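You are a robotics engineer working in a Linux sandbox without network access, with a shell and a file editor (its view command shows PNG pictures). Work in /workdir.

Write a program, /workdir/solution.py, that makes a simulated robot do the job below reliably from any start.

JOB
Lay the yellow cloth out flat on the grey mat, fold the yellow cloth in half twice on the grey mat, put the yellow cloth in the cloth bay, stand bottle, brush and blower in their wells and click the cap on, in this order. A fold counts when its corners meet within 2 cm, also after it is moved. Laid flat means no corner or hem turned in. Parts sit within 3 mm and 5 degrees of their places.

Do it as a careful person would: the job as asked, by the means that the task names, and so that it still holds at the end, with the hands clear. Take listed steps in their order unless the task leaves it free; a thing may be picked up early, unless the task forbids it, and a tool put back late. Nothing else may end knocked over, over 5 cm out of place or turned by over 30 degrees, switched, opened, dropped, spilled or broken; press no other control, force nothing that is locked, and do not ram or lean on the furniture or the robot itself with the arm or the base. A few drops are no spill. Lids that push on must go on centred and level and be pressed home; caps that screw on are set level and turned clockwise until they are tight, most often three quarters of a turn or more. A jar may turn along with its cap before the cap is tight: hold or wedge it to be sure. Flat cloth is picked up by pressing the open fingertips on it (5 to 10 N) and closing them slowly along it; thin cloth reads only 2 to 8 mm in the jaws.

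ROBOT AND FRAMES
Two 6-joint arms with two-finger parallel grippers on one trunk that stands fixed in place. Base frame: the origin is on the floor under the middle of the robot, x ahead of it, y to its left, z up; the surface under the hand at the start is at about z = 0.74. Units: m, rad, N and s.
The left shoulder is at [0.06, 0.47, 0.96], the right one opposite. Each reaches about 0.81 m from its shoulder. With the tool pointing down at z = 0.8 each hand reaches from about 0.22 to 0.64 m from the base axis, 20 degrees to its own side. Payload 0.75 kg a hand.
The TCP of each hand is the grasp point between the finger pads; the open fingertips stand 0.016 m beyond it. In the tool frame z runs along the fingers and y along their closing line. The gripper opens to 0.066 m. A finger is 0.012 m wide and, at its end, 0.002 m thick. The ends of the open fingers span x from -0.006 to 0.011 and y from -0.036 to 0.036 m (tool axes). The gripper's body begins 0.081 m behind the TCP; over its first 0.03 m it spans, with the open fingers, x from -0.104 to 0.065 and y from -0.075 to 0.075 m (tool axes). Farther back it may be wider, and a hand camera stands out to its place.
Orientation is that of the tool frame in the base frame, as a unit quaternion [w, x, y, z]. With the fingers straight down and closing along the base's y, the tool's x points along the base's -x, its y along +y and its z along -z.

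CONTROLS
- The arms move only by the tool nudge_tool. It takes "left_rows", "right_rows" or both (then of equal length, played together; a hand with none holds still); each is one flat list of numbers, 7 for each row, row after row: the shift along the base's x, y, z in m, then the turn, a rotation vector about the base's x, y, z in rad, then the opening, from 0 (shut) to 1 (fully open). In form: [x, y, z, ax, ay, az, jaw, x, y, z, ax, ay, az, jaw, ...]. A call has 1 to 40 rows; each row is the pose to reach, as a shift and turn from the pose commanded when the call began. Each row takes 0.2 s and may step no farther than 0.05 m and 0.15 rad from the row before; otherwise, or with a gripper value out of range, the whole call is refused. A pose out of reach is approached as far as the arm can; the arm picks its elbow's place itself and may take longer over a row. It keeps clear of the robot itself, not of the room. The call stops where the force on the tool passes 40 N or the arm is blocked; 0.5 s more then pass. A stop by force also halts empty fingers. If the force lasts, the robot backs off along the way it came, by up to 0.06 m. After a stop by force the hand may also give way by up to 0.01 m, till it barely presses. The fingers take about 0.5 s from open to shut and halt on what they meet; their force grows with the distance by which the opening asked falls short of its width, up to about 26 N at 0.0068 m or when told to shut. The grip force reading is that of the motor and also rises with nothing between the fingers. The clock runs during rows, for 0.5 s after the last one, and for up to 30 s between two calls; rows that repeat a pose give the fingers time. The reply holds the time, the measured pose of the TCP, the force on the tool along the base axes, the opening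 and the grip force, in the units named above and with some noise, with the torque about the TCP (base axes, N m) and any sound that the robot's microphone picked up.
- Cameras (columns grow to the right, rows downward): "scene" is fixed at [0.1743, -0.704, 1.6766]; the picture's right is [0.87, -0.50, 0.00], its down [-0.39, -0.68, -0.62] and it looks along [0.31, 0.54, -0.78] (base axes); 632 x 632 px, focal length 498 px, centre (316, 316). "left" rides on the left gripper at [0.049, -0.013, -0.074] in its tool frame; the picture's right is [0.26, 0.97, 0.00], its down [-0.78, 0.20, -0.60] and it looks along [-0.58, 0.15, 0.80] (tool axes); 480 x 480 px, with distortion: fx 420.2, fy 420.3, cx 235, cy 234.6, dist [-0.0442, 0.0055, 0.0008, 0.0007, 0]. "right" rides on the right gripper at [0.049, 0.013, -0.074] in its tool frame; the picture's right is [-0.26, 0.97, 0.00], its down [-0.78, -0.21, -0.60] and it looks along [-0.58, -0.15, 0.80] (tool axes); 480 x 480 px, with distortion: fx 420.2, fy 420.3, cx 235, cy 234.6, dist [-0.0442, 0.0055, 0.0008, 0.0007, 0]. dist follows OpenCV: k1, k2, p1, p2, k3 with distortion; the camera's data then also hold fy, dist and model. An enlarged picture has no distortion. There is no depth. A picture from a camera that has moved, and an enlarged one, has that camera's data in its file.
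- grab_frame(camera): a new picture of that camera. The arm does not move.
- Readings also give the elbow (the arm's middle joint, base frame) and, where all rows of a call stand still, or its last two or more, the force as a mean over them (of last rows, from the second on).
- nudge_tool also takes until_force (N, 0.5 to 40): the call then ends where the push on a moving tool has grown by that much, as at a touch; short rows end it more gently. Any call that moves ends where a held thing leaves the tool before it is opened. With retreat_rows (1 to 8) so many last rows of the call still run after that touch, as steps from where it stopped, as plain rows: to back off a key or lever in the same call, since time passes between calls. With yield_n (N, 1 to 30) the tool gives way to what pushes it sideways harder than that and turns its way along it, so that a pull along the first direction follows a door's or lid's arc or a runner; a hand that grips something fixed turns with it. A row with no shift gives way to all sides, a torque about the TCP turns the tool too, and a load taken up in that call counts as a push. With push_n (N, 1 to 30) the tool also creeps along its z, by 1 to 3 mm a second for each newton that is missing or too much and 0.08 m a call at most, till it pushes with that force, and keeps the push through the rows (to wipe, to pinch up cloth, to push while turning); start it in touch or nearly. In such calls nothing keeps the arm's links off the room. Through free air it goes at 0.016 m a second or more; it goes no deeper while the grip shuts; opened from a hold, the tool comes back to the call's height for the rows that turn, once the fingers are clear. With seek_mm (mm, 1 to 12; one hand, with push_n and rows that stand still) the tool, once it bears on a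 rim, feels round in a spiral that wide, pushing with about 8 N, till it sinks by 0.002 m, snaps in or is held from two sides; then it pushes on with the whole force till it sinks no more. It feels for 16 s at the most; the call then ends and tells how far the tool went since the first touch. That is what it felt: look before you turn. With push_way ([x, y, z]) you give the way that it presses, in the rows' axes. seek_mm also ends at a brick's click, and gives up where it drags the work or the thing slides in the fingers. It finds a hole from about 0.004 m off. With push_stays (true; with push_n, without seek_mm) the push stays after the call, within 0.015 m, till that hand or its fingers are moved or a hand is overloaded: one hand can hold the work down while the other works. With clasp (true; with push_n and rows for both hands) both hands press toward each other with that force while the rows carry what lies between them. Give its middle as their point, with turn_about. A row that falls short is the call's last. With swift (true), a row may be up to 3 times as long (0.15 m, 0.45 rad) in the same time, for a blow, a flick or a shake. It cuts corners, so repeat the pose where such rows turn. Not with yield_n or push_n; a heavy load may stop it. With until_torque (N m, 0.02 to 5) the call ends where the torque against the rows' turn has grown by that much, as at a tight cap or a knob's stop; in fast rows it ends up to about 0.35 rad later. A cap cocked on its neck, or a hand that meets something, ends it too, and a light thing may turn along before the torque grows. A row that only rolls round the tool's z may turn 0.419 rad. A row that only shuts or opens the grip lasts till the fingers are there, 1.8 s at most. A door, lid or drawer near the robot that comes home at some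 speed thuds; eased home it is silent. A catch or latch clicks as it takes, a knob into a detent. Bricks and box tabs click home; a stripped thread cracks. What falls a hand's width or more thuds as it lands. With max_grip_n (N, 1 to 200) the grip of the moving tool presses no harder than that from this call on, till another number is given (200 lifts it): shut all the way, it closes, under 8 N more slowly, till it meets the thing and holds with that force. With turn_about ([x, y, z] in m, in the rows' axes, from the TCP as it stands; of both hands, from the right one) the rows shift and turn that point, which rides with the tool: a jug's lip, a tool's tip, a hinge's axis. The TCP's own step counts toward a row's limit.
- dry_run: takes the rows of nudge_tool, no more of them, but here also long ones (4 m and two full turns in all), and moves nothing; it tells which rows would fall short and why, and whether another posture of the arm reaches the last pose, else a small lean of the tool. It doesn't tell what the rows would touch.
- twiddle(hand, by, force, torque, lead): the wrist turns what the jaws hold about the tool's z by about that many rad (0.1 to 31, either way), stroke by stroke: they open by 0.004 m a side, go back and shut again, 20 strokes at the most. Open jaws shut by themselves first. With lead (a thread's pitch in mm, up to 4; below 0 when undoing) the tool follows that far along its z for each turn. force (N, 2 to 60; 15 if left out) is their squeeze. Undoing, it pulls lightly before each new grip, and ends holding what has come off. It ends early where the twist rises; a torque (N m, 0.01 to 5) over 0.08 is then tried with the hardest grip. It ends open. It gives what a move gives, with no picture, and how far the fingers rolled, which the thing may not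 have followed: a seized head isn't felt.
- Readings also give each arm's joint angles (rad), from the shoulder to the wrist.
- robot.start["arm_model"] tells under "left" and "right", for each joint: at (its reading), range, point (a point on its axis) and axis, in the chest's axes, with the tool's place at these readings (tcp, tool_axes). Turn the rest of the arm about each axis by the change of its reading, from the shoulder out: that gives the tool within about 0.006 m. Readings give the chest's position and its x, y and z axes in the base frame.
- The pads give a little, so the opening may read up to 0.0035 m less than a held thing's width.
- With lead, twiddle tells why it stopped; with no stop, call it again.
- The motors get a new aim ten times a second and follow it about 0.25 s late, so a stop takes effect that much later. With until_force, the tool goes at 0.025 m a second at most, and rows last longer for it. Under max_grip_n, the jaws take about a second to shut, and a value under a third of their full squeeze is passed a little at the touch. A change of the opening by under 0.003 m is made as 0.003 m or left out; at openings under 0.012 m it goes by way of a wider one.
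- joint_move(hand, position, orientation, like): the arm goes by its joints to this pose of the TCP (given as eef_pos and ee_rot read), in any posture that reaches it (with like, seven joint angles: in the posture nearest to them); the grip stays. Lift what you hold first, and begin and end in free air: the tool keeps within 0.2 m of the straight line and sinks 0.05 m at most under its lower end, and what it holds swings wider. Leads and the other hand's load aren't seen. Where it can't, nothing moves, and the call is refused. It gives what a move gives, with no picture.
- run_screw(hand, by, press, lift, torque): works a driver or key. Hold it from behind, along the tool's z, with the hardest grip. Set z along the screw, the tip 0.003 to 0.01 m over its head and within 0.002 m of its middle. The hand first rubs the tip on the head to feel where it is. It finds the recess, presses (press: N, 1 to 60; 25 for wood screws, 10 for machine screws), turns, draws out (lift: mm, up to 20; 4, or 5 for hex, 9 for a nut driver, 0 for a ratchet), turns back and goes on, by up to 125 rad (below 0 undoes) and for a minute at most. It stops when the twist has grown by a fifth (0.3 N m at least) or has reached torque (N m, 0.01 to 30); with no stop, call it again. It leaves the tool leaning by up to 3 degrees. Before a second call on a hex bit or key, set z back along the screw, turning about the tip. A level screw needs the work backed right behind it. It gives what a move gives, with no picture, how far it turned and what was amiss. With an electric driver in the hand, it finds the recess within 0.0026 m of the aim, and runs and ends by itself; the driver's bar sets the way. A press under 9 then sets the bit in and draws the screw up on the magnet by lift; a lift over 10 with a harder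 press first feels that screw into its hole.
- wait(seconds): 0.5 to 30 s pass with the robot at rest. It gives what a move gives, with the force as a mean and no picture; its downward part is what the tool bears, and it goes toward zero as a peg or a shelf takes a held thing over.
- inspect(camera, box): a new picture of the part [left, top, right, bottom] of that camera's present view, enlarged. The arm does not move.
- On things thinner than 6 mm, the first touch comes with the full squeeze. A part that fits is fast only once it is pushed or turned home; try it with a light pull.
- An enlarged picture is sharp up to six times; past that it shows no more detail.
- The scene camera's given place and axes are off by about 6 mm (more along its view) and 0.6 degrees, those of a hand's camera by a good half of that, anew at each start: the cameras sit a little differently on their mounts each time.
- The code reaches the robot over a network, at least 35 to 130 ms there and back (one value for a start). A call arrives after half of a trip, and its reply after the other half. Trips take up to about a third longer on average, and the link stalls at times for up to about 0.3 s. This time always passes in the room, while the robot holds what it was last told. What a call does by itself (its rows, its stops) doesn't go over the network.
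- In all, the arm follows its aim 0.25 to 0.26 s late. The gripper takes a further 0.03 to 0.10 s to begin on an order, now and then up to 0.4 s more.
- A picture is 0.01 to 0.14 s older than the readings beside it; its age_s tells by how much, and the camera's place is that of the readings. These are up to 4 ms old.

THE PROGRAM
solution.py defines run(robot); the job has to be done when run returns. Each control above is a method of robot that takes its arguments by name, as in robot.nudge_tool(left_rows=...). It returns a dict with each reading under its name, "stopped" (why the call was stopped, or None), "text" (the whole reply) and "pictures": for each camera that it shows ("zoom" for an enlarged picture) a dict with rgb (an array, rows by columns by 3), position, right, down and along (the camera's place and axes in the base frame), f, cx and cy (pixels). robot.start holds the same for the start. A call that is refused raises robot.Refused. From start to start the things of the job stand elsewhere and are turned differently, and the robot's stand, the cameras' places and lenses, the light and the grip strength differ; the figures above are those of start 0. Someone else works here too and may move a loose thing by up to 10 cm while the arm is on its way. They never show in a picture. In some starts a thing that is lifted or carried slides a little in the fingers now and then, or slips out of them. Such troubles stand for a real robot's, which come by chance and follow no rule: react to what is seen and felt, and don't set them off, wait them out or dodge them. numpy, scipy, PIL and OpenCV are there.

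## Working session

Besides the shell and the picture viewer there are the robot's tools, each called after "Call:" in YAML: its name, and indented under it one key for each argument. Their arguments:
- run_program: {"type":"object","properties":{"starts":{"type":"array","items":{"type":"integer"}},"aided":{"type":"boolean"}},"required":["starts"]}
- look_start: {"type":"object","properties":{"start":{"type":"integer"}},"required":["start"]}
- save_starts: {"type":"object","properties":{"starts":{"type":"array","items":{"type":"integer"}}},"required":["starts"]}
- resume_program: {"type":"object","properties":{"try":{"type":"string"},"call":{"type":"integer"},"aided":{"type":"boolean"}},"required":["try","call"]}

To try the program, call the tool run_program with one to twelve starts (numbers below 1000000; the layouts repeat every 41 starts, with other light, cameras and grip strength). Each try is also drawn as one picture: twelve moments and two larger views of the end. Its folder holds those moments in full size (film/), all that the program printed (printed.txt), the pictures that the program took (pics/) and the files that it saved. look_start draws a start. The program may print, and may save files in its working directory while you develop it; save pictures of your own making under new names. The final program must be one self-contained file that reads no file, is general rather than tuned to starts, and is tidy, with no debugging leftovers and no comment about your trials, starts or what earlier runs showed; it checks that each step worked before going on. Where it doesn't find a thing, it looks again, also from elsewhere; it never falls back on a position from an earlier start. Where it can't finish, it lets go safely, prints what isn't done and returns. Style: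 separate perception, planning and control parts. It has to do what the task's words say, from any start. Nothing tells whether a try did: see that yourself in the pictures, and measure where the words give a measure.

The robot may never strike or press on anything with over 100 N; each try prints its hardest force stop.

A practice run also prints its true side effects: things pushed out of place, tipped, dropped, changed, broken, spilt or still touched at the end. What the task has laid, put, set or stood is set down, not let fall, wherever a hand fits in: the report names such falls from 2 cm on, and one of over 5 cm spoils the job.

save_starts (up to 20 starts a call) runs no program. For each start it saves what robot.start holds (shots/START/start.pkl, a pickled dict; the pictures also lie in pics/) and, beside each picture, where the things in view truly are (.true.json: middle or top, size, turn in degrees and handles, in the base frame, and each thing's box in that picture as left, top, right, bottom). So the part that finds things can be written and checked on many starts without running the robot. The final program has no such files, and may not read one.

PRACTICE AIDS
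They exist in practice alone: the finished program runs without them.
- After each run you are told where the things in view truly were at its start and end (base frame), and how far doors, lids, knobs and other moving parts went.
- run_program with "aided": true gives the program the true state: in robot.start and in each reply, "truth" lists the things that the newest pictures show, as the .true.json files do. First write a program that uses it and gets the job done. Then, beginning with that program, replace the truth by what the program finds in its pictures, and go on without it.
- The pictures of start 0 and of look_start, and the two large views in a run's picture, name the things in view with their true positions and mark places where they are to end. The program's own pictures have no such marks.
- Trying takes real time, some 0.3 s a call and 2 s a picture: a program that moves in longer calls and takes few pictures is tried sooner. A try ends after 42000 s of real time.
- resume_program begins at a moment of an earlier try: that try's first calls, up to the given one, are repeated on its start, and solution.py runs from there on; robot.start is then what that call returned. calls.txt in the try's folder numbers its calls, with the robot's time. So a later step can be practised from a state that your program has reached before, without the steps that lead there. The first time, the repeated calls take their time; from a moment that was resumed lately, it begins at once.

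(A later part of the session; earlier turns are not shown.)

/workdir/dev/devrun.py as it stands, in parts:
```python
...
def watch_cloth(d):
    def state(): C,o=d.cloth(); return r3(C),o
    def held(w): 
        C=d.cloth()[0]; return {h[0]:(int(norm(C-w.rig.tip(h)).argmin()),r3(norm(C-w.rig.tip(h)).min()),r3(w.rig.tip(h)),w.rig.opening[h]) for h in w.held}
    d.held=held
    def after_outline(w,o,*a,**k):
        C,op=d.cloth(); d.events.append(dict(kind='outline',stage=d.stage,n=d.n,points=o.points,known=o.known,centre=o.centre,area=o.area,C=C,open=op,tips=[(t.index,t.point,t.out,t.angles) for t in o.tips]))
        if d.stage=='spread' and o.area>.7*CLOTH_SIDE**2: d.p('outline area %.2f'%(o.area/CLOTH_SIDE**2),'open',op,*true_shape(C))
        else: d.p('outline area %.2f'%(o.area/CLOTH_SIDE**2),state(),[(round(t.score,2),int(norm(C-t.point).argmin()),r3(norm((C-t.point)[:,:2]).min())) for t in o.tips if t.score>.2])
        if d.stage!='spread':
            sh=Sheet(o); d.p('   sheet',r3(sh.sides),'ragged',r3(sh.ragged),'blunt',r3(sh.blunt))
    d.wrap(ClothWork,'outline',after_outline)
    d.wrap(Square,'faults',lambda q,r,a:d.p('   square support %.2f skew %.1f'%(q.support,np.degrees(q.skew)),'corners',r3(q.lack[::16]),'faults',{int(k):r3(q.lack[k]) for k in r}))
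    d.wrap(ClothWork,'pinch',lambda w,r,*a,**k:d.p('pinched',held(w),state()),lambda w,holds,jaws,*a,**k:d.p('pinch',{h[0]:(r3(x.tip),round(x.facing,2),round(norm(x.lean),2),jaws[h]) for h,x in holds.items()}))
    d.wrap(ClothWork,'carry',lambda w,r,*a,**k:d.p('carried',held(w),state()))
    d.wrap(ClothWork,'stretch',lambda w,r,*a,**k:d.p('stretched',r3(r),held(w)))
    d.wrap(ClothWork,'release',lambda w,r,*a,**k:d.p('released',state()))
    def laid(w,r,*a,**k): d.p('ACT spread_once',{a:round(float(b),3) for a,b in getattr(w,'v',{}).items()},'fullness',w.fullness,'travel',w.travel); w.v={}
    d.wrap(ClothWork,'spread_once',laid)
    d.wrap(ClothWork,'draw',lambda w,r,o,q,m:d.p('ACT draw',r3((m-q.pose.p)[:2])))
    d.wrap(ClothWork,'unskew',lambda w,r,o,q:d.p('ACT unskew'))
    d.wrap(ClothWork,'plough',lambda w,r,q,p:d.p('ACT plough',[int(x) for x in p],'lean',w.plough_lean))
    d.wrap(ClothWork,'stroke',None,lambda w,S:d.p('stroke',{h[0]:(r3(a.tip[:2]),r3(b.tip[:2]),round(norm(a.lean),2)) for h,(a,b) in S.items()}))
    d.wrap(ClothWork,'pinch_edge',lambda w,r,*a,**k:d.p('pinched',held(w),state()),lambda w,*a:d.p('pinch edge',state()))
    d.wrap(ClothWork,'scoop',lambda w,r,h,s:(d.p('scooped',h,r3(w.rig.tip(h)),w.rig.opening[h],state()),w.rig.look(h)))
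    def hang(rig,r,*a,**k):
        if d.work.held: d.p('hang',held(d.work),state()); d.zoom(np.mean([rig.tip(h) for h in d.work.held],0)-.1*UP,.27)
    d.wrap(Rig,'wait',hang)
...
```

Call:
run_program:
  starts: [1,3,6,9,15,17,21,23,25,27,33,39]
  aided: true

```text
start 1: the program ran to its end; ended at 476 s after 239 calls; force stops 0; side effects: none; picture: runs/047_start1/film.png
truly, at the start (base frame, m): yellow cloth middle [0.542, 0.27, 0.762], its own corners [[0.436, 0.292, 0.75], [0.502, 0.207, 0.741], [0.625, 0.208, 0.741], [0.519, 0.377, 0.741]], 21% lying open; cloth bay top [0.473, -0.47, 0.752], turned -90.0 degrees; screen cleaner bottle middle [0.375, -0.262, 0.756], turned 179.0 degrees; red vent brush middle [0.309, -0.464, 0.79], turned 61.0 degrees; black dust blower middle [0.337, -0.68, 0.758], turned -179.0 degrees; blue spray cap middle [0.321, -0.54, 0.762], turned -52.0 degrees; blue cleaning case middle [0.502, -0.47, 0.762], turned -90.0 degrees; cleaning board middle [0.467, -0.47, 0.744], turned -90.0 degrees; white lead plug middle [0.596, -0.643, 0.752], turned 0.0 degrees; leaflet middle [0.801, -0.159, 0.873], turned -98.0 degrees
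truly, at the end (base frame, m): yellow cloth middle [0.36, -0.115, 0.739], its own corners [[0.235, -0.212, 0.663], [0.418, -0.26, 0.741], [0.553, -0.017, 0.747], [0.271, 0.067, 0.756]], 81% lying open; grey mat top [0.485, -0.12, 0.74], turned -90.0 degrees; cloth bay top [0.473, -0.47, 0.752], turned -90.0 degrees; screen cleaner bottle middle [0.386, -0.646, 0.791], turned -144.0 degrees; red vent brush middle [0.309, -0.464, 0.79], turned 61.0 degrees; black dust blower middle [0.337, -0.68, 0.758], turned -179.0 degrees; blue spray cap middle [0.321, -0.54, 0.762], turned -52.0 degrees
None 16:57:37
clearing the way: the bottle has slipped out
[129] cfg 1.0 0
spreading: a pinch came up empty
spreading: the cloth slipped out
[475] timeup 0.81 sides [189, 278, 294, 281] skew 1.9 z [-77, 1, 7, 16] at [368, -105]
real 3588

start 3: the program ran to its end; ended at 436 s after 229 calls; force stops 1, the hardest at 40 N; side effects: none; picture: runs/047_start3/film.png
truly, at the start (base frame, m): yellow cloth middle [0.528, 0.272, 0.758], its own corners [[0.437, 0.341, 0.745], [0.431, 0.246, 0.741], [0.608, 0.191, 0.742], [0.555, 0.381, 0.741]], 24% lying open; cloth bay top [0.473, -0.42, 0.752], turned -90.0 degrees; screen cleaner bottle middle [0.318, -0.313, 0.799], turned 10.0 degrees; red vent brush middle [0.304, -0.456, 0.79], turned 25.0 degrees; black dust blower middle [0.329, -0.515, 0.798], turned -90.0 degrees; blue spray cap middle [0.329, -0.39, 0.762], turned -90.0 degrees; cleaning board middle [0.467, -0.42, 0.744], turned -90.0 degrees; blue cleaning case middle [0.502, -0.42, 0.762], turned -90.0 degrees
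truly, at the end (base frame, m): yellow cloth middle [0.34, -0.064, 0.747], its own corners [[0.414, 0.074, 0.755], [0.4, 0.09, 0.754], [0.356, -0.198, 0.741], [0.397, -0.219, 0.741]], 44% lying open; grey mat top [0.485, -0.07, 0.74], turned -90.0 degrees; cloth bay top [0.472, -0.424, 0.752], turned -90.0 degrees; screen cleaner bottle middle [0.367, -0.596, 0.791], turned -36.0 degrees; red vent brush middle [0.304, -0.456, 0.79], turned 25.0 degrees; black dust blower middle [0.329, -0.515, 0.798], turned -90.0 degrees; blue spray cap middle [0.329, -0.39, 0.762], turned -90.0 degrees
None 16:58:33
[68] cfg 1.25 0
[197] FLAT after 128 0.98 sides [312, 310, 314, 315] skew 1.4 z [5, 4, 4, 3] at [478, -62]
[242] f1 lead 0.0 top-bottom far/near [-15, 14, 6] [-9, 7, 3] sheet [322, 165, 320, 137] 12 [4, 1, 3, 2] 127
[308] f2 (0.0, 0.0, 0.02) max 47 near-far [-14, 27, 3] sheet [161, 200, 156, 150] 20 [2, 13, 13, 8] 171
[436] timeup 0.44 sides [46, 293, 21, 291] skew -4.0 z [1, 1, 15, 14] at [400, -65]
real 3266

start 6: the program ran to its end; ended at 436 s after 238 calls; force stops 0; side effects: none; picture: runs/047_start6/film.png
truly, at the start (base frame, m): yellow cloth middle [0.553, 0.305, 0.758], its own corners [[0.424, 0.319, 0.754], [0.484, 0.25, 0.743], [0.631, 0.258, 0.742], [0.585, 0.437, 0.741]], 28% lying open; grey mat top [0.485, -0.07, 0.74], turned -90.0 degrees; cloth bay top [0.473, -0.42, 0.752], turned -90.0 degrees; screen cleaner bottle middle [0.339, -0.218, 0.756], turned 177.0 degrees; red vent brush middle [0.305, -0.449, 0.79], turned -112.0 degrees; black dust blower middle [0.335, -0.544, 0.798], turned 93.0 degrees; blue spray cap middle [0.329, -0.39, 0.762], turned -90.0 degrees; cleaning board middle [0.467, -0.42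, 0.744], turned -90.0 degrees; blue cleaning case middle [0.502, -0.42, 0.762], turned -90.0 degrees
truly, at the end (base frame, m): yellow cloth middle [0.376, -0.049, 0.739], its own corners [[0.243, -0.212, 0.72], [0.519, -0.174, 0.741], [0.517, 0.122, 0.741], [0.246, 0.081, 0.7]], 90% lying open; grey mat top [0.485, -0.07, 0.74], turned -90.0 degrees; cloth bay top [0.473, -0.42, 0.752], turned -90.0 degrees; screen cleaner bottle middle [0.337, -0.647, 0.791], turned 125.0 degrees; red vent brush middle [0.305, -0.449, 0.79], turned -112.0 degrees; black dust blower middle [0.335, -0.544, 0.798], turned 93.0 degrees; blue spray cap middle [0.329, -0.39, 0.762], turned -90.0 degrees
None 16:58:36
clearing the way: the bottle has slipped out
[106] cfg 1.6 0
[436] timeup 0.9 sides [279, 296, 274, 293] skew 7.5 z [-20, 1, 1, -40] at [386, -47]
real 2406

start 9: the program ran to its end; ended at 409 s after 235 calls; force stops 1, the hardest at 40 N; side effects: none; picture: runs/047_start9/film.png
truly, at the start (base frame, m): yellow cloth middle [0.527, 0.246, 0.758], its own corners [[0.435, 0.32, 0.754], [0.461, 0.255, 0.741], [0.574, 0.145, 0.744], [0.567, 0.328, 0.757]], 22% lying open; grey mat top [0.435, -0.07, 0.74], turned -90.0 degrees; cloth bay top [0.423, -0.42, 0.752], turned -90.0 degrees; screen cleaner bottle middle [0.308, -0.218, 0.756], turned -3.0 degrees; red vent brush middle [0.265, -0.463, 0.79], turned 170.0 degrees; black dust blower middle [0.278, -0.545, 0.798], turned -73.0 degrees; blue spray cap middle [0.279, -0.39, 0.762], turned -90.0 degrees; leaflet middle [0.722, -0.014, 0.873], turned -74.0 degrees; cleaning board middle [0.417, -0.42, 0.744], turned -90.0 degrees; blue cleaning case middle [0.452, -0.42,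 0.762], turned -90.0 degrees
truly, at the end (base frame, m): yellow cloth middle [0.412, -0.41, 0.757], its own corners [[0.475, -0.33, 0.753], [0.473, -0.33, 0.755], [0.491, -0.328, 0.754], [0.47, -0.35, 0.767]], 26% lying open; grey mat top [0.435, -0.07, 0.74], turned -90.0 degrees; cloth bay top [0.423, -0.421, 0.752], turned -90.0 degrees; screen cleaner bottle middle [0.315, -0.62, 0.791], turned 10.0 degrees; red vent brush middle [0.265, -0.463, 0.79], turned 170.0 degrees; black dust blower middle [0.278, -0.545, 0.798], turned -73.0 degrees; blue spray cap middle [0.279, -0.39, 0.762], turned -90.0 degrees; cleaning board middle [0.417, -0.42, 0.744], turned -90.0 degrees; blue cleaning case middle [0.452, -0.421, 0.762], turned -90.0 degrees; white lead plug middle [0.546, -0.593, 0.752], turned 0.0 degrees
None 16:57:37
[72] cfg 1.0 0.04
[273] FLAT after 201 0.97 sides [309, 309, 314, 307] skew 2.1 z [4, 11, 1, 1] at [415, -58]
[311] f1 lead 0.0 top-bottom far/near [-12, 10, 7] [-9, 11, 4] sheet [324, 165, 317, 148] 4 [1, 6, 2, 1] 175
[381] f2 (0.0, 0.0, 0.02) max 24 near-far [-3, 9, 8] sheet [163, 185, 153, 150] 14 [0, 13, 6, 0] 219
[409] st max 33 [54, 87, 757] outline [91, 95]
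real 2876

start 15: the program ran to its end; ended at 465 s after 236 calls; force stops 0; side effects: none; picture: runs/047_start15/film.png
truly, at the start (base frame, m): yellow cloth middle [0.459, 0.2, 0.763], its own corners [[0.373, 0.247, 0.742], [0.411, 0.175, 0.741], [0.524, 0.122, 0.752], [0.452, 0.313, 0.741]], 20% lying open; grey mat top [0.485, -0.12, 0.74], turned -90.0 degrees; cloth bay top [0.473, -0.47, 0.752], turned -90.0 degrees; screen cleaner bottle middle [0.308, -0.585, 0.799], turned 115.0 degrees; red vent brush middle [0.463, -0.297, 0.75], turned 164.0 degrees; black dust blower middle [0.327, -0.503, 0.798], turned -37.0 degrees; blue spray cap middle [0.365, -0.625, 0.752], turned 176.0 degrees; cleaning board middle [0.467, -0.47, 0.744], turned -90.0 degrees; blue cleaning case middle [0.502, -0.47, 0.762], turned -90.0 degrees; leaflet middle [0.745, -0.088, 0.873], turned -84.0 degrees
truly, at the end (base frame, m): yellow cloth middle [0.32, -0.1, 0.748], its own corners [[0.323, -0.267, 0.753], [0.382, -0.074, 0.741], [0.256, 0.069, 0.742], [0.346, -0.164, 0.741]], 40% lying open; grey mat top [0.485, -0.12, 0.74], turned -90.0 degrees; cloth bay top [0.473, -0.47, 0.752], turned -90.0 degrees; screen cleaner bottle middle [0.308, -0.585, 0.799], turned 115.0 degrees; red vent brush middle [0.331, -0.423, 0.79], turned -14.0 degrees; black dust blower middle [0.327, -0.503, 0.798], turned -37.0 degrees; blue spray cap middle [0.365, -0.625, 0.752], turned 176.0 degrees
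None 16:58:36
[71] cfg 1.25 0.04
spreading: the cloth slipped out
spreading: no second corner is in reach
spreading: no second corner is in reach
spreading: the cloth slipped out
spreading: the arms have no free way
spreading: a pinch came up empty
[465] timeup 0.4 sides [106, 97, 191, 343] skew -6.2 z [13, 1, 1, 2] at [325, -109]
real 3593

start 17: the program ran to its end; ended at 435 s after 251 calls; force stops 1, the hardest at 40 N; side effects: none; picture: runs/047_start17/film.png
truly, at the start (base frame, m): yellow cloth middle [0.496, 0.171, 0.76], its own corners [[0.392, 0.208, 0.753], [0.443, 0.12, 0.741], [0.589, 0.069, 0.743], [0.462, 0.258, 0.741]], 23% lying open; grey mat top [0.485, -0.17, 0.74], turned -90.0 degrees; cloth bay top [0.473, -0.52, 0.752], turned -90.0 degrees; screen cleaner bottle middle [0.3, -0.321, 0.756], turned -180.0 degrees; red vent brush middle [0.321, -0.493, 0.79], turned 141.0 degrees; black dust blower middle [0.315, -0.619, 0.798], turned -149.0 degrees; blue spray cap middle [0.322, -0.442, 0.762], turned -9.0 degrees; cleaning board middle [0.467, -0.52, 0.744], turned -90.0 degrees; blue cleaning case middle [0.502, -0.52, 0.762], turned -90.0 degrees
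truly, at the end (base frame, m): yellow cloth middle [0.456, -0.507, 0.758], its own corners [[0.524, -0.427, 0.753], [0.52, -0.428, 0.758], [0.528, -0.421, 0.76], [0.533, -0.447, 0.76]], 25% lying open; grey mat top [0.485, -0.17, 0.74], turned -90.0 degrees; cloth bay top [0.473, -0.52, 0.752], turned -90.0 degrees; screen cleaner bottle middle [0.363, -0.694, 0.791], turned 98.0 degrees; red vent brush middle [0.321, -0.493, 0.79], turned 141.0 degrees; black dust blower middle [0.315, -0.619, 0.798], turned -149.0 degrees; blue spray cap middle [0.322, -0.442, 0.762], turned -9.0 degrees; blue cleaning case middle [0.502, -0.52, 0.762], turned -90.0 degrees; cleaning board middle [0.467, -0.52, 0.744], turned -90.0 degrees; white lead plug middle [0.596, -0.693, 0.752], turned 0.0 degrees; leaflet middle [0.814, -0.234, 0.873], turned -77.0 degrees; white lead middle [0.69, -0.693, 0.751]; grey lead plug middle [0.583, -0.753, 0.752], turned -2.0 degrees; lead board middle [0.69, -0.748, 0.744], turned -90.0 degrees; grey lead middle [0.69, -0.753, 0.751]; blue lead plug middle [0.553, -0.808, 0.752], turned -4.0 degrees
None 16:58:30
[68] cfg 1.6 0.04
[300] FLAT after 231 0.99 sides [307, 304, 313, 316] skew 2.5 z [1, 17, 8, 1] at [455, -139]
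[339] f1 lead 0.0 top-bottom far/near [-18, 5, 17] [-5, 11, 4] sheet [319, 166, 319, 150] 11 [2, 4, 2, 6] 190
[403] f2 (0.0, 0.0, 0.02) max 27 near-far [-1, 12, 3] sheet [154, 182, 155, 151] 16 [6, 12, 2, 9] 233
[435] st max 26 [53, 89, 758] outline [92, 97]
real 2896

start 21: the program ran to its end; ended at 576 s after 341 calls; force stops 1, the hardest at 40 N; side effects: none; picture: runs/047_start21/film.png
truly, at the start (base frame, m): yellow cloth middle [0.537, 0.245, 0.76], its own corners [[0.437, 0.288, 0.747], [0.462, 0.229, 0.741], [0.6, 0.133, 0.741], [0.527, 0.334, 0.741]], 23% lying open; grey mat top [0.485, -0.12, 0.74], turned -90.0 degrees; cloth bay top [0.473, -0.47, 0.752], turned -90.0 degrees; screen cleaner bottle middle [0.301, -0.425, 0.799], turned 69.0 degrees; red vent brush middle [0.403, -0.646, 0.75], turned 6.0 degrees; black dust blower middle [0.306, -0.556, 0.798], turned -81.0 degrees; blue spray cap middle [0.307, -0.489, 0.762], turned 88.0 degrees; cleaning board middle [0.467, -0.47, 0.744], turned -90.0 degrees; blue cleaning case middle [0.502, -0.47, 0.762], turned -90.0 degrees; leaflet middle [0.768, -0.042, 0.873], turned -79.0 degrees
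truly, at the end (base frame, m): yellow cloth middle [0.463, -0.445, 0.757], its own corners [[0.535, -0.374, 0.76], [0.526, -0.375, 0.771], [0.538, -0.377, 0.781], [0.526, -0.371, 0.753]], 26% lying open; grey mat top [0.485, -0.12, 0.74], turned -90.0 degrees; cloth bay top [0.473, -0.47, 0.752], turned -90.0 degrees; screen cleaner bottle middle [0.301, -0.425, 0.799], turned 69.0 degrees; red vent brush middle [0.403, -0.646, 0.75], turned 6.0 degrees; black dust blower middle [0.306, -0.556, 0.798], turned -81.0 degrees; blue spray cap middle [0.307, -0.489, 0.762], turned 88.0 degrees; cleaning board middle [0.467, -0.47, 0.744], turned -90.0 degrees; blue cleaning case middle [0.502, -0.47, 0.762], turned -90.0 degrees; grey lead plug middle [0.583, -0.703, 0.752], turned -2.0 degrees; white lead middle [0.69, -0.643, 0.751]
None 16:57:35
[32] cfg 1.0 0
[448] timeup 0.98 sides [303, 289, 287, 300] skew -5.8 z [15, 4, 1, 6] at [426, -119]
[486] f1 lead -0.003 top-bottom far/near [16, 9, 12] [16, -3, 2] sheet [318, 160, 318, 153] 12 [3, 2, 1, 12] 279
[548] f2 (0.0, 0.0, 0.02) max 33 near-far [-8, 23, 10] sheet [162, 185, 159, 156] 16 [3, 21, 5, 1] 324
[576] st max 31 [58, 96, 766] outline [89, 98]
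real 3768

start 23: the program ran to its end; ended at 537 s after 334 calls; force stops 1, the hardest at 40 N; side effects: none; picture: runs/047_start23/film.png
truly, at the start (base frame, m): yellow cloth middle [0.543, 0.234, 0.76], its own corners [[0.429, 0.237, 0.753], [0.49, 0.188, 0.741], [0.637, 0.206, 0.741], [0.508, 0.329, 0.741]], 23% lying open; grey mat top [0.485, -0.12, 0.74], turned -90.0 degrees; cloth bay top [0.473, -0.47, 0.752], turned -90.0 degrees; screen cleaner bottle middle [0.329, -0.375, 0.799], turned -90.0 degrees; red vent brush middle [0.322, -0.521, 0.79], turned 96.0 degrees; black dust blower middle [0.302, -0.579, 0.798], turned -26.0 degrees; blue spray cap middle [0.281, -0.429, 0.752], turned 93.0 degrees; cleaning board middle [0.467, -0.47, 0.744], turned -90.0 degrees; blue cleaning case middle [0.502, -0.47, 0.762], turned -90.0 degrees
truly, at the end (base frame, m): yellow cloth middle [0.533, -0.073, 0.745], its own corners [[0.611, -0.03, 0.741], [0.585, -0.036, 0.744], [0.61, 0.004, 0.741], [0.599, -0.012, 0.753]], 27% lying open; grey mat top [0.485, -0.12, 0.74], turned -90.0 degrees; cloth bay top [0.473, -0.47, 0.752], turned -90.0 degrees; screen cleaner bottle middle [0.364, -0.643, 0.791], turned -105.0 degrees; red vent brush middle [0.322, -0.521, 0.79], turned 96.0 degrees; black dust blower middle [0.302, -0.579, 0.798], turned -26.0 degrees; blue spray cap middle [0.281, -0.429, 0.752], turned 93.0 degrees; cleaning board middle [0.467, -0.47, 0.744], turned -90.0 degrees; blue cleaning case middle [0.502, -0.47, 0.762], turned -90.0 degrees
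None 16:58:36
[64] cfg 1.25 0
[437] timeup 0.97 sides [276, 293, 305, 303] skew 4.9 z [4, 1, 8, 5] at [420, -49]
[474] f1 lead 0.0 top-bottom far/near [-24, -10, 2] [-4, 10, 18] sheet [317, 164, 318, 141] 15 [5, 3, 21, 12] 290
[536] f2 (0.0, 0.0, 0.02) max 47 near-far [6, 29, 5] sheet [159, 192, 160, 160] 14 [3, 5, 17, 5] 334
real 3289

start 25: the program ran to its end; ended at 584 s after 347 calls; force stops 1, the hardest at 40 N; side effects: none; picture: runs/047_start25/film.png
truly, at the start (base frame, m): yellow cloth middle [0.496, 0.224, 0.761], its own corners [[0.394, 0.264, 0.745], [0.444, 0.186, 0.742], [0.584, 0.169, 0.741], [0.485, 0.34, 0.741]], 21% lying open; cloth bay top [0.473, -0.47, 0.752], turned -90.0 degrees; screen cleaner bottle middle [0.329, -0.375, 0.799], turned -90.0 degrees; red vent brush middle [0.379, -0.651, 0.75], turned 169.0 degrees; black dust blower middle [0.329, -0.565, 0.798], turned -90.0 degrees; blue spray cap middle [0.329, -0.44, 0.762], turned -90.0 degrees; cleaning board middle [0.467, -0.47, 0.744], turned -90.0 degrees; blue cleaning case middle [0.502, -0.47, 0.762], turned -90.0 degrees; white lead plug middle [0.596, -0.643, 0.752], turned 0.0 degrees; white lead middle [0.69, -0.643, 0.751]; leaflet middle [0.819, -0.15, 0.873], turned -95.0 degrees
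truly, at the end (base frame, m): yellow cloth middle [0.46, -0.454, 0.758], its own corners [[0.519, -0.375, 0.759], [0.512, -0.373, 0.758], [0.545, -0.398, 0.767], [0.528, -0.377, 0.764]], 26% lying open; grey mat top [0.485, -0.12, 0.74], turned -90.0 degrees; screen cleaner bottle middle [0.328, -0.499, 0.799], turned -60.0 degrees; red vent brush middle [0.379, -0.651, 0.75], turned 169.0 degrees; black dust blower middle [0.329, -0.565, 0.798], turned -90.0 degrees; blue spray cap middle [0.329, -0.44, 0.762], turned -90.0 degrees; cleaning board middle [0.467, -0.47, 0.744], turned -90.0 degrees; blue cleaning case middle [0.502, -0.47, 0.762], turned -90.0 degrees; white lead middle [0.69, -0.643, 0.751]
None 16:57:37
[63] cfg 1.6 0
spreading: the corner is no longer there
[448] timeup 0.97 sides [305, 306, 286, 290] skew -1.5 z [1, 1, 6, 12] at [479, -89]
[491] f1 lead -0.003 top-bottom far/near [17, 8, 9] [10, 5, 7] sheet [311, 167, 329, 139] 9 [9, 6, 3, 10] 286
[554] f2 (0.0, 0.0, 0.02) max 36 near-far [20, 7, 12] sheet [165, 184, 170, 154] 19 [5, 21, 7, 3] 330
[584] st max 42 [53, 89, 762] outline [95, 95]
real 3603

start 27: the program ran to its end; ended at 460 s after 239 calls; force stops 1, the hardest at 41 N; side effects: none; picture: runs/047_start27/film.png
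truly, at the start (base frame, m): yellow cloth middle [0.416, 0.137, 0.76], its own corners [[0.313, 0.194, 0.754], [0.356, 0.112, 0.741], [0.493, 0.058, 0.741], [0.436, 0.239, 0.741]], 22% lying open; grey mat top [0.435, -0.17, 0.74], turned -90.0 degrees; cloth bay top [0.423, -0.52, 0.752], turned -90.0 degrees; screen cleaner bottle middle [0.283, -0.326, 0.756], turned 179.0 degrees; red vent brush middle [0.292, -0.466, 0.79], turned -139.0 degrees; black dust blower middle [0.279, -0.615, 0.798], turned -90.0 degrees; blue spray cap middle [0.366, -0.366, 0.752], turned 175.0 degrees; cleaning board middle [0.417, -0.52, 0.744], turned -90.0 degrees; blue cleaning case middle [0.452, -0.52, 0.762], turned -90.0 degrees; leaflet middle [0.712, -0.269, 0.873], turned -88.0 degrees
truly, at the end (base frame, m): yellow cloth middle [0.41, -0.513, 0.758], its own corners [[0.489, -0.454, 0.753], [0.48, -0.441, 0.753], [0.482, -0.422, 0.753], [0.471, -0.437, 0.77]], 27% lying open; grey mat top [0.435, -0.17, 0.74], turned -90.0 degrees; cloth bay top [0.423, -0.52, 0.752], turned -90.0 degrees; screen cleaner bottle middle [0.31, -0.693, 0.791], turned -159.0 degrees; red vent brush middle [0.292, -0.466, 0.79], turned -139.0 degrees; black dust blower middle [0.279, -0.615, 0.798], turned -90.0 degrees; blue spray cap middle [0.39, -0.695, 0.752], turned 90.0 degrees; cleaning board middle [0.417, -0.52, 0.744], turned -90.0 degrees; blue cleaning case middle [0.452, -0.52, 0.762], turned -90.0 degrees; white lead plug middle [0.546, -0.693, 0.752], turned 0.0 degrees; grey lead plug middle [0.533, -0.753, 0.752], turned -2.0 degrees; white lead middle [0.64, -0.693, 0.751]; grey lead middle [0.64, -0.753, 0.751]; lead board middle [0.64, -0.748, 0.744], turned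 -90.0 degrees; blue lead middle [0.64, -0.808, 0.75]
None 16:58:29
clearing the way: the cap is no longer there
[140] cfg 1.0 0.04
[312] FLAT after 171 0.97 sides [307, 312, 305, 309] skew 0.9 z [1, 4, 6, 11] at [420, -146]
[360] f1 lead 0.0 top-bottom far/near [-14, 18, 4] [-11, 0, 13] sheet [320, 166, 322, 140] 9 [11, 6, 8, 6] 176
[426] f2 (0.0, 0.0, 0.02) max 36 near-far [-8, 19, 8] sheet [162, 175, 152, 155] 15 [4, 18, 1, 4] 220
[460] st max 33 [57, 82, 757] outline [94, 96]
real 3045

start 33: the program ran to its end; ended at 431 s after 244 calls; force stops 0; side effects: none; picture: runs/047_start33/film.png
truly, at the start (base frame, m): yellow cloth middle [0.559, 0.194, 0.76], its own corners [[0.446, 0.218, 0.747], [0.51, 0.151, 0.741], [0.661, 0.146, 0.741], [0.538, 0.267, 0.744]], 21% lying open; grey mat top [0.485, -0.12, 0.74], turned -90.0 degrees; cloth bay top [0.473, -0.47, 0.752], turned -90.0 degrees; screen cleaner bottle middle [0.328, -0.268, 0.756], turned 179.0 degrees; red vent brush middle [0.329, -0.498, 0.79], turned -90.0 degrees; black dust blower middle [0.311, -0.567, 0.798], turned -114.0 degrees; blue spray cap middle [0.329, -0.44, 0.762], turned -90.0 degrees; cleaning board middle [0.467, -0.47, 0.744], turned -90.0 degrees; blue cleaning case middle [0.502, -0.47, 0.762], turned -90.0 degrees
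truly, at the end (base frame, m): yellow cloth middle [0.403, -0.118, 0.746], its own corners [[0.254, 0.035, 0.752], [0.282, -0.192, 0.748], [0.544, -0.284, 0.743], [0.549, 0.009, 0.746]], 79% lying open; grey mat top [0.485, -0.12, 0.74], turned -90.0 degrees; cloth bay top [0.473, -0.47, 0.752], turned -90.0 degrees; screen cleaner bottle middle [0.362, -0.648, 0.791], turned 88.0 degrees; red vent brush middle [0.329, -0.498, 0.79], turned -90.0 degrees; black dust blower middle [0.311, -0.567, 0.798], turned -114.0 degrees; blue spray cap middle [0.329, -0.44, 0.762], turned -90.0 degrees
None 16:57:38
[67] cfg 1.25 0.04
spreading: the cloth slipped out
[431] timeup 0.79 sides [278, 293, 296, 229] skew -12.5 z [8, 3, 6, 12] at [408, -109]
real 2872

start 39: the program ran to its end; ended at 447 s after 262 calls; force stops 1, the hardest at 40 N; side effects: none; picture: runs/047_start39/film.png
truly, at the start (base frame, m): yellow cloth middle [0.455, 0.106, 0.758], its own corners [[0.336, 0.12, 0.748], [0.391, 0.059, 0.741], [0.557, 0.068, 0.741], [0.457, 0.222, 0.741]], 27% lying open; grey mat top [0.435, -0.17, 0.74], turned -90.0 degrees; cloth bay top [0.423, -0.52, 0.752], turned -90.0 degrees; screen cleaner bottle middle [0.279, -0.425, 0.799], turned -90.0 degrees; red vent brush middle [0.279, -0.548, 0.79], turned -90.0 degrees; black dust blower middle [0.316, -0.712, 0.759], turned 4.0 degrees; blue spray cap middle [0.279, -0.49, 0.762], turned -90.0 degrees; cleaning board middle [0.417, -0.52, 0.744], turned -90.0 degrees; blue cleaning case middle [0.452, -0.52, 0.762], turned -90.0 degrees; white lead plug middle [0.546, -0.693, 0.752], turned 0.0 degrees
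truly, at the end (base frame, m): yellow cloth middle [0.416, -0.508, 0.757], its own corners [[0.486, -0.432, 0.753], [0.484, -0.433, 0.755], [0.5, -0.433, 0.753], [0.485, -0.438, 0.758]], 26% lying open; grey mat top [0.435, -0.17, 0.74], turned -90.0 degrees; cloth bay top [0.423, -0.52, 0.752], turned -90.0 degrees; screen cleaner bottle middle [0.28, -0.61, 0.799], turned -149.0 degrees; red vent brush middle [0.279, -0.548, 0.79], turned -90.0 degrees; black dust blower middle [0.316, -0.712, 0.759], turned 4.0 degrees; blue spray cap middle [0.279, -0.49, 0.762], turned -90.0 degrees; cleaning board middle [0.417, -0.52, 0.744], turned -90.0 degrees; blue cleaning case middle [0.452, -0.52, 0.762], turned -90.0 degrees; white lead plug middle [0.546, -0.693, 0.752], turned 0.0 degrees; grey lead plug middle [0.533, -0.753, 0.752], turned -2.0 degrees; blue lead plug middle [0.503, -0.808, 0.752], turned -4.0 degrees; white lead middle [0.64, -0.693, 0.751]; grey lead middle [0.64, -0.753, 0.751]; lead board middle [0.64, -0.748, 0.744], turned -90.0 degrees; blue lead middle [0.64, -0.808, 0.75]
None 16:57:33
[66] cfg 1.6 0.04
[316] FLAT after 250 0.99 sides [314, 312, 306, 311] skew 1.7 z [4, 8, 1, 1] at [397, -136]
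[354] f1 lead 0.0 top-bottom far/near [-9, 10, 9] [-8, 10, 8] sheet [319, 168, 315, 149] 11 [3, 1, 3, 7] 201
[417] f2 (0.0, 0.0, 0.02) max 22 near-far [-3, 15, 1] sheet [165, 179, 154, 151] 16 [1, 13, 4, 4] 245
[447] st max 17 [66, 86, 755] outline [85, 91]
real 3089
```

```bash
cd /workdir/runs; for s in 3 9 17 27 39 21 23 25; do echo "== $s"; grep -E "outline area|square|ACT|FLAT|raised|STOP" 047_start$s/log.txt | awk '/FLAT|timeup/{print; exit} {print}' | sed -E 's/outline area ([0-9.]+) \(\[\[.*\]\], ([0-9.]+)\).*/A \1 open \2/; s/outline area/A/; s/^\[[0-9]+ /[/; s/square support/sup/; s/ACT //; s/, /,/g' | cut -c1-130 | paste -sd' ' | sed 's/ \[[0-9]*\]    / /g; s/\(\[[0-9]*\] A\)/\n\1/g'; done
```

```text
== 3

[74] A 0.25 open 0.24 
[107] A 0.32 open 0.3 
[127] A 0.37 open 0.32 [168] spread_once {'flip': 0.0,'span': 0.25,'l': 0.0,'r': 0.0} fullness 1.25 travel 0.34 
[174] A 0.77 open 0.77 sides [282,306,244,293] skew 2.4 z [18,4,6,14] at [405,-51] sup 0.56 skew 2.2 corners [51,6,5,69] faults {0: 51,48: 69,42: 20} [190] draw [100,2] 
[197] A 0.99 open 0.98 sides [312,310,314,315] skew 1.4 z [5,4,4,3] at [478,-62] sup 0.94 skew 1.0 corners [2,6,0,2] faults {} [197] FLAT after 128 0.98 sides [312,310,314,315] skew 1.4 z [5,4,4,3] at [478,-62]
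== 9

[78] A 0.24 open 0.22 
[108] A 0.36 open 0.36 [108] spread_once {} fullness 1.0 travel 0.34 
[112] A 0.34 open 0.36 [147] spread_once {'flip': 0.0,'span': 0.274,'l': 1.0,'r': 0.0} fullness 1.0 travel 0.34 
[154] A 0.94 open 0.93 sides [289,292,307,290] skew 5.5 z [17,1,1,1] at [386,-50] sup 0.65 skew 3.2 corners [28,21,8,20] faults {0: 28,16: 21,48: 20} [171] draw [35,-7] 
[180] A 0.98 open 0.97 sides [303,292,309,300] skew 4.8 z [2,1,1,1] at [415,-60] sup 0.82 skew 1.5 corners [11,22,5,14] faults {0: 11,16: 22,48: 14} [194] plough [0,48] lean 0.04 
[204] A 0.99 open 0.98 sides [308,303,312,306] skew 3.3 z [4,10,1,1] at [384,-71] sup 0.91 skew 2.0 corners [6,3,6,10] faults {48: 10} [220] draw [34,10] 
[230] A 0.99 open 0.98 sides [309,306,314,304] skew 3.3 z [4,11,1,1] at [417,-67] sup 0.94 skew 2.0 corners [7,1,5,10] faults {48: 10} [243] plough [48] lean 0.04 
[249] A 1.00 open 0.98 sides [308,306,314,309] skew 2.2 z [4,11,1,1] at [389,-40] sup 0.93 skew 0.8 corners [5,3,5,8] faults {} [263] draw [28,-20] 
[273] A 1.00 open 0.97 sides [309,309,314,307] skew 2.1 z [4,11,1,1] at [415,-58] sup 0.92 skew 0.8 corners [5,0,4,8] faults {} [273] FLAT after 201 0.97 sides [309,309,314,307] skew 2.1 z [4,11,1,1] at [415,-58]
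== 17

[74] A 0.20 open 0.23 
[99] A 0.35 open 0.35 
[123] A 0.49 open 0.41 [161] spread_once {} fullness 1.6 travel 0.34 
[165] A 0.51 open 0.51 [205] spread_once {'flip': 0.0,'span': 0.226,'l': 0.0,'r': 0.0} fullness 1.6 travel 0.34 
[214] A 0.80 open 0.82 sides [244,286,302,291] skew 4.0 z [1,2,8,6] at [396,-130] sup 0.45 skew 3.5 corners [55,37,6,31] faults {0: 55,16: 37,48: 31,5: 45} [228] draw [74,-4] 
[234] A 0.98 open 0.97 sides [307,297,308,307] skew 3.6 z [1,15,8,1] at [452,-132] sup 0.86 skew 1.8 corners [5,12,3,7] faults {16: 12} [246] draw [-31,-5] 
[254] A 0.99 open 0.97 sides [307,300,314,308] skew 3.4 z [1,16,7,2] at [422,-134] sup 0.95 skew 1.2 corners [5,0,3,5] faults {} [267] draw [37,-2] 
[276] A 1.00 open 0.98 sides [308,303,312,314] skew 2.9 z [1,17,8,2] at [456,-139] sup 0.92 skew 1.8 corners [3,8,0,3] faults {} [291] unskew 
[300] A 1.00 open 0.99 sides [307,304,313,316] skew 2.5 z [1,17,8,1] at [455,-139] sup 0.93 skew 1.0 corners [1,8,2,1] faults {} [300] FLAT after 231 0.99 sides [307,304,313,316] skew 2.5 z [1,17,8,1] at [455,-139]
== 27

[146] A 0.20 open 0.22 
[178] A 0.27 open 0.27 
[202] A 0.33 open 0.26 [235] spread_once {'flip': 0.0,'span': 0.197,'l': 0.0,'r': 0.0} fullness 1.0 travel 0.34 
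[241] A 0.49 open 0.48 [281] spread_once {'flip': 0.0,'span': 0.214,'l': 1.0,'r': 0.0} fullness 1.0 travel 0.34 
[288] A 0.75 open 0.74 sides [292,312,252,240] skew 5.5 z [3,4,3,1] at [374,-128] sup 0.42 skew -4.5 corners [21,9,27,99] faults {0: 21,16: 9,32: 27,48: 99} [302] draw [68,-34] 
[312] A 0.98 open 0.97 sides [307,312,305,309] skew 0.9 z [1,4,6,11] at [420,-146] sup 0.91 skew 0.2 corners [4,6,4,8] faults {} [312] FLAT after 171 0.97 sides [307,312,305,309] skew 0.9 z [1,4,6,11] at [420,-146]
== 39

[73] A 0.24 open 0.27 [121] spread_once {} fullness 1.6 travel 0.34 
[131] A 0.42 open 0.42 [173] spread_once {'flip': 0.0,'span': 0.269,'l': 1.0,'r': 0.0} fullness 1.6 travel 0.34 
[189] A 0.93 open 0.93 sides [284,307,301,295] skew 1.9 z [1,8,1,1] at [375,-139] sup 0.77 skew 3.0 corners [33,1,8,13] faults {0: 33,48: 13} [202] draw [69,3] 
[211] A 0.99 open 0.98 sides [308,312,302,306] skew 3.2 z [4,8,1,1] at [434,-141] sup 0.93 skew 1.5 corners [7,1,5,13] faults {48: 13} [225] plough [48] lean 0.04 
[234] A 0.99 open 0.98 sides [309,310,304,307] skew 2.2 z [4,8,1,1] at [407,-115] sup 0.93 skew 0.2 corners [5,1,5,11] faults {48: 11} [248] draw [32,-21] 
[254] A 1.00 open 0.99 sides [312,313,303,309] skew 1.7 z [3,8,1,1] at [436,-130] sup 0.93 skew 0.0 corners [4,1,5,10] faults {48: 10} [267] plough [48] lean 0.04 
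[273] A 1.00 open 0.98 sides [311,312,305,309] skew 1.5 z [4,8,1,1] at [409,-103] sup 0.93 skew -0.3 corners [3,1,5,10] faults {48: 10} [288] draw [29,-33] 
[295] A 1.00 open 0.99 sides [312,313,303,309] skew 1.2 z [3,8,1,1] at [438,-126] sup 0.93 skew -0.5 corners [3,1,5,9] faults {} [308] draw [-39,-9] 
[316] A 1.00 open 0.99 sides [314,312,306,311] skew 1.7 z [4,8,1,1] at [397,-136] sup 0.93 skew 0.3 corners [2,1,3,8] faults {} [316] FLAT after 250 0.99 sides [314,312,306,311] skew 1.7 z [4,8,1,1] at [397,-136]
== 21

[44] A 0.24 open 0.23 
[74] A 0.37 open 0.36 
[97] A 0.39 open 0.33 [137] spread_once {} fullness 1.0 travel 0.34 
[141] A 0.49 open 0.48 [182] spread_once {'flip': 0.0,'span': 0.277,'l': 0.0,'r': 1.0} fullness 1.0 travel 0.34 
[188] A 0.94 open 0.94 sides [306,290,267,299] skew -7.8 z [7,6,1,2] at [416,-102] sup 0.67 skew -2.5 corners [19,1,25,18] faults {0: 19,32: 25,48: 18} [202] draw [55,4] 
[208] A 0.98 open 0.97 sides [307,292,283,300] skew -7.6 z [7,4,1,5] at [463,-93] sup 0.91 skew -1.3 corners [16,2,23,5] faults {0: 16,32: 23} [222] plough [0] lean 0 
[228] A 0.99 open 0.98 sides [306,290,286,302] skew -6.6 z [7,5,1,6] at [424,-135] sup 0.89 skew -0.2 corners [15,1,24,4] faults {0: 15,32: 24} [242] draw [44,35] 
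[249] A 0.99 open 0.98 sides [307,291,285,300] skew -6.7 z [7,4,1,5] at [466,-101] sup 0.88 skew 0.0 corners [16,1,23,4] faults {0: 16,32: 23} [262] plough [0] lean 0 
[269] A 0.99 open 0.98 sides [306,291,286,302] skew -6.6 z [7,4,1,6] at [426,-145] sup 0.87 skew -0.0 corners [16,2,23,4] faults {0: 16,32: 23} [283] draw [41,45] 
[290] A 0.99 open 0.98 sides [307,290,282,299] skew -6.8 z [7,4,1,5] at [461,-96] sup 0.89 skew 0.0 corners [15,1,27,5] faults {0: 15,32: 27} [302] plough [0] lean 0 
[308] A 0.98 open 0.98 sides [306,290,287,302] skew -6.5 z [7,4,1,5] at [427,-144] sup 0.83 skew 0.5 corners [15,1,25,21] faults {0: 15,32: 25,48: 21} [322] draw [42,43] 
[328] A 0.99 open 0.98 sides [306,291,285,301] skew -6.6 z [7,4,1,5] at [465,-106] sup 0.87 skew -0.2 corners [16,2,22,5] faults {0: 16,32: 22} [342] plough [0] lean 0 
[348] A 0.99 open 0.98 sides [305,290,286,302] skew -6.5 z [7,4,1,6] at [427,-150] sup 0.87 skew 0.5 corners [15,2,25,6] faults {0: 15,32: 25} [362] draw [41,49] 
[369] A 0.99 open 0.98 sides [307,291,285,300] skew -6.4 z [7,4,1,5] at [466,-103] [402] spread_once {'flip': 0.0,'span': 0.274,'l': 1.0,'r': 0.0} fullness 1.0 travel 0.34 
[408] A 0.96 open 0.96 sides [302,291,284,273] skew -7.9 z [4,5,1,14] at [415,-105] sup 0.77 skew 0.2 corners [27,1,24,12] faults {0: 27,32: 24,48: 12} [422] draw [53,8] 
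[428] A 1.00 open 0.98 sides [305,292,284,297] skew -6.0 z [15,4,1,13] at [464,-100] sup 0.84 skew -0.5 corners [13,2,21,11] faults {0: 13,32: 21,48: 11} [442] plough [0,48] lean 0 
[448] A 0.99 open 0.98 sides [303,289,287,300] skew -5.8 z [15,4,1,6] at [426,-119] 
[486] A 0.51 open 0.5 [520] STOP stopped in row 5 (right hand): the force on the tool passed its limit at 40 N (the readings are from after the stop); t 
[548] A 0.28 open 0.27 
[576] A 0.26 open 0.26
== 23

[70] A 0.23 open 0.23 
[94] A 0.43 open 0.42 [94] spread_once {} fullness 1.25 travel 0.34 
[97] A 0.41 open 0.42 [130] spread_once {} fullness 1.25 travel 0.34 
[136] A 0.38 open 0.39 [180] spread_once {'flip': 0.0,'span': 0.246,'l': 0.0,'r': 0.0} fullness 1.25 travel 0.34 
[185] A 0.86 open 0.89 sides [256,298,290,294] skew 6.1 z [9,1,9,10] at [385,-68] sup 0.52 skew 3.5 corners [31,16,10,50] faults {0: 31,16: 16,32: 10,48: 50} [199] draw [86,-20] 
[204] A 0.97 open 0.96 sides [258,298,309,311] skew 5.9 z [5,1,8,2] at [463,-95] sup 0.83 skew 1.0 corners [6,29,4,3] faults {16: 29} [218] draw [-54,5] 
[226] A 0.98 open 0.97 sides [269,282,312,311] skew 6.2 z [1,1,8,2] at [411,-81] sup 0.89 skew 1.2 corners [5,27,6,4] faults {16: 27} [239] plough [16] lean 0 
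[245] A 0.99 open 0.96 sides [271,284,313,312] skew 5.1 z [1,1,8,2] at [441,-107] sup 0.93 skew -0.3 corners [2,24,3,4] faults {16: 24} [258] draw [-30,20] 
[264] A 0.98 open 0.97 sides [273,284,314,314] skew 4.8 z [1,2,8,2] at [411,-90] sup 0.91 skew -0.5 corners [3,24,4,4] faults {16: 24} [278] plough [16] lean 0 
[284] A 0.99 open 0.97 sides [275,288,312,312] skew 4.4 z [1,1,8,2] at [442,-121] sup 0.94 skew -0.2 corners [4,21,3,3] faults {16: 21} [297] draw [-30,32] 
[303] A 0.98 open 0.97 sides [272,291,313,315] skew 3.8 z [1,1,8,2] at [413,-93] sup 0.92 skew -0.5 corners [4,20,3,4] faults {16: 20} [316] plough [16] lean 0 
[322] A 0.99 open 0.97 sides [274,290,313,313] skew 3.8 z [1,1,8,2] at [444,-123] sup 0.93 skew -0.5 corners [4,20,3,4] faults {16: 20} [335] draw [-30,34] 
[342] A 0.99 open 0.97 sides [274,290,314,315] skew 3.8 z [1,1,8,2] at [416,-92] sup 0.91 skew -0.8 corners [5,20,3,3] faults {16: 20} [354] plough [16] lean 0 
[360] A 0.99 open 0.97 sides [275,289,312,312] skew 3.7 z [1,1,8,2] at [449,-123] [389] spread_once {'flip': 0.0,'span': 0.287,'l': 1.0,'r': 1.0} fullness 1.25 travel 0.34 
[396] A 0.98 open 0.97 sides [270,286,303,299] skew 5.4 z [9,1,8,5] at [416,-93] sup 0.85 skew 0.0 corners [11,23,3,15] faults {0: 11,16: 23,48: 15} [411] draw [51,4] 
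[417] A 0.99 open 0.98 sides [275,291,302,303] skew 5.6 z [5,1,8,5] at [462,-89] sup 0.85 skew 0.2 corners [8,20,3,14] faults {16: 20,48: 14} [430] plough [48] lean 0 
[437] A 0.99 open 0.97 sides [276,293,305,303] skew 4.9 z [4,1,8,5] at [420,-49] 
[474] A 0.49 open 0.49 [509] STOP stopped in row 5 (right hand): the force on the tool passed its limit at 40 N (the readings are from after the stop); t 
[536] A 0.29 open 0.27
== 25

[67] A 0.21 open 0.21 [72] spread_once raised Failed('the corner is no longer there') 
[76] A 0.20 open 0.21 
[107] A 0.27 open 0.26 [107] spread_once {} fullness 1.6 travel 0.34 
[110] A 0.25 open 0.26 [150] spread_once {} fullness 1.6 travel 0.34 
[154] A 0.43 open 0.43 [169] STOP stopped in row 3 (right hand): the held thing left the tool; the commanded pose is now the measured one [197] spread_once {'flip': 0.0,'span': 0.272,'l': 1.0,'r': 0.0} fullness 1.6 travel 0.34 
[204] A 0.81 open 0.83 sides [239,301,275,291] skew 4.7 z [2,16,1,7] at [393,-82] sup 0.48 skew 5.2 corners [67,9,15,43] faults {0: 67,16: 9,32: 15,48: 43,5: 28} [219] draw [104,-3] 
[226] A 0.97 open 0.97 sides [298,303,297,302] skew 5.3 z [7,16,1,8] at [471,-89] sup 0.86 skew 0.7 corners [7,5,7,20] faults {48: 20} [239] plough [48] lean 0 
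[246] A 0.98 open 0.97 sides [299,301,301,304] skew 4.7 z [7,16,1,7] at [429,-49] sup 0.90 skew 0.2 corners [6,8,7,18] faults {48: 18} [261] draw [49,-35] 
[268] A 0.98 open 0.97 sides [300,303,297,304] skew 4.4 z [6,16,1,8] at [474,-79] sup 0.89 skew -0.2 corners [3,4,8,20] faults {48: 20} [282] plough [48] lean 0 
[289] A 0.98 open 0.98 sides [299,302,301,304] skew 4.4 z [8,16,1,7] at [432,-36] sup 0.89 skew -0.3 corners [5,7,7,19] faults {48: 19} [303] draw [46,-49] 
[310] A 0.98 open 0.97 sides [301,303,294,303] skew 4.3 z [6,16,1,8] at [476,-78] sup 0.85 skew -0.7 corners [3,5,7,22] faults {48: 22} [323] plough [48] lean 0 
[329] A 0.98 open 0.97 sides [299,302,300,304] skew 4.3 z [7,16,1,7] at [436,-39] sup 0.91 skew -0.5 corners [4,7,7,18] faults {48: 18} [344] draw [43,-46] 
[351] A 0.98 open 0.96 sides [301,303,294,303] skew 4.2 z [6,16,1,8] at [475,-75] sup 0.85 skew -0.7 corners [4,5,8,21] faults {48: 21} [364] plough [48] lean 0 
[370] A 0.98 open 0.98 sides [300,302,301,303] skew 4.3 z [7,16,1,7] at [434,-32] sup 0.91 skew -0.5 corners [4,8,7,19] faults {48: 19} [386] draw [45,-53] 
[393] A 0.98 open 0.96 sides [302,303,293,304] skew 4.1 z [6,16,1,8] at [475,-75] [421] spread_once {'flip': 1.0,'span': 0.287,'l': 1.0,'r': 1.0} fullness 1.6 travel 0.34 
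[428] A 0.88 open 0.93 sides [286,303,290,281] skew -3.7 z [20,1,6,12] at [396,-112] sup 0.68 skew 0.2 corners [42,6,12,41] faults {0: 42,32: 12,48: 41} [442] draw [92,25] 
[448] A 0.97 open 0.97 sides [305,306,286,290] skew -1.5 z [1,1,6,12] at [479,-89] 
[491] A 0.50 open 0.48 [526] STOP stopped in row 5 (right hand): the force on the tool passed its limit at 40 N (the readings are from after the stop); t 
[554] A 0.28 open 0.28 
[584] A 0.26 open 0.26
```

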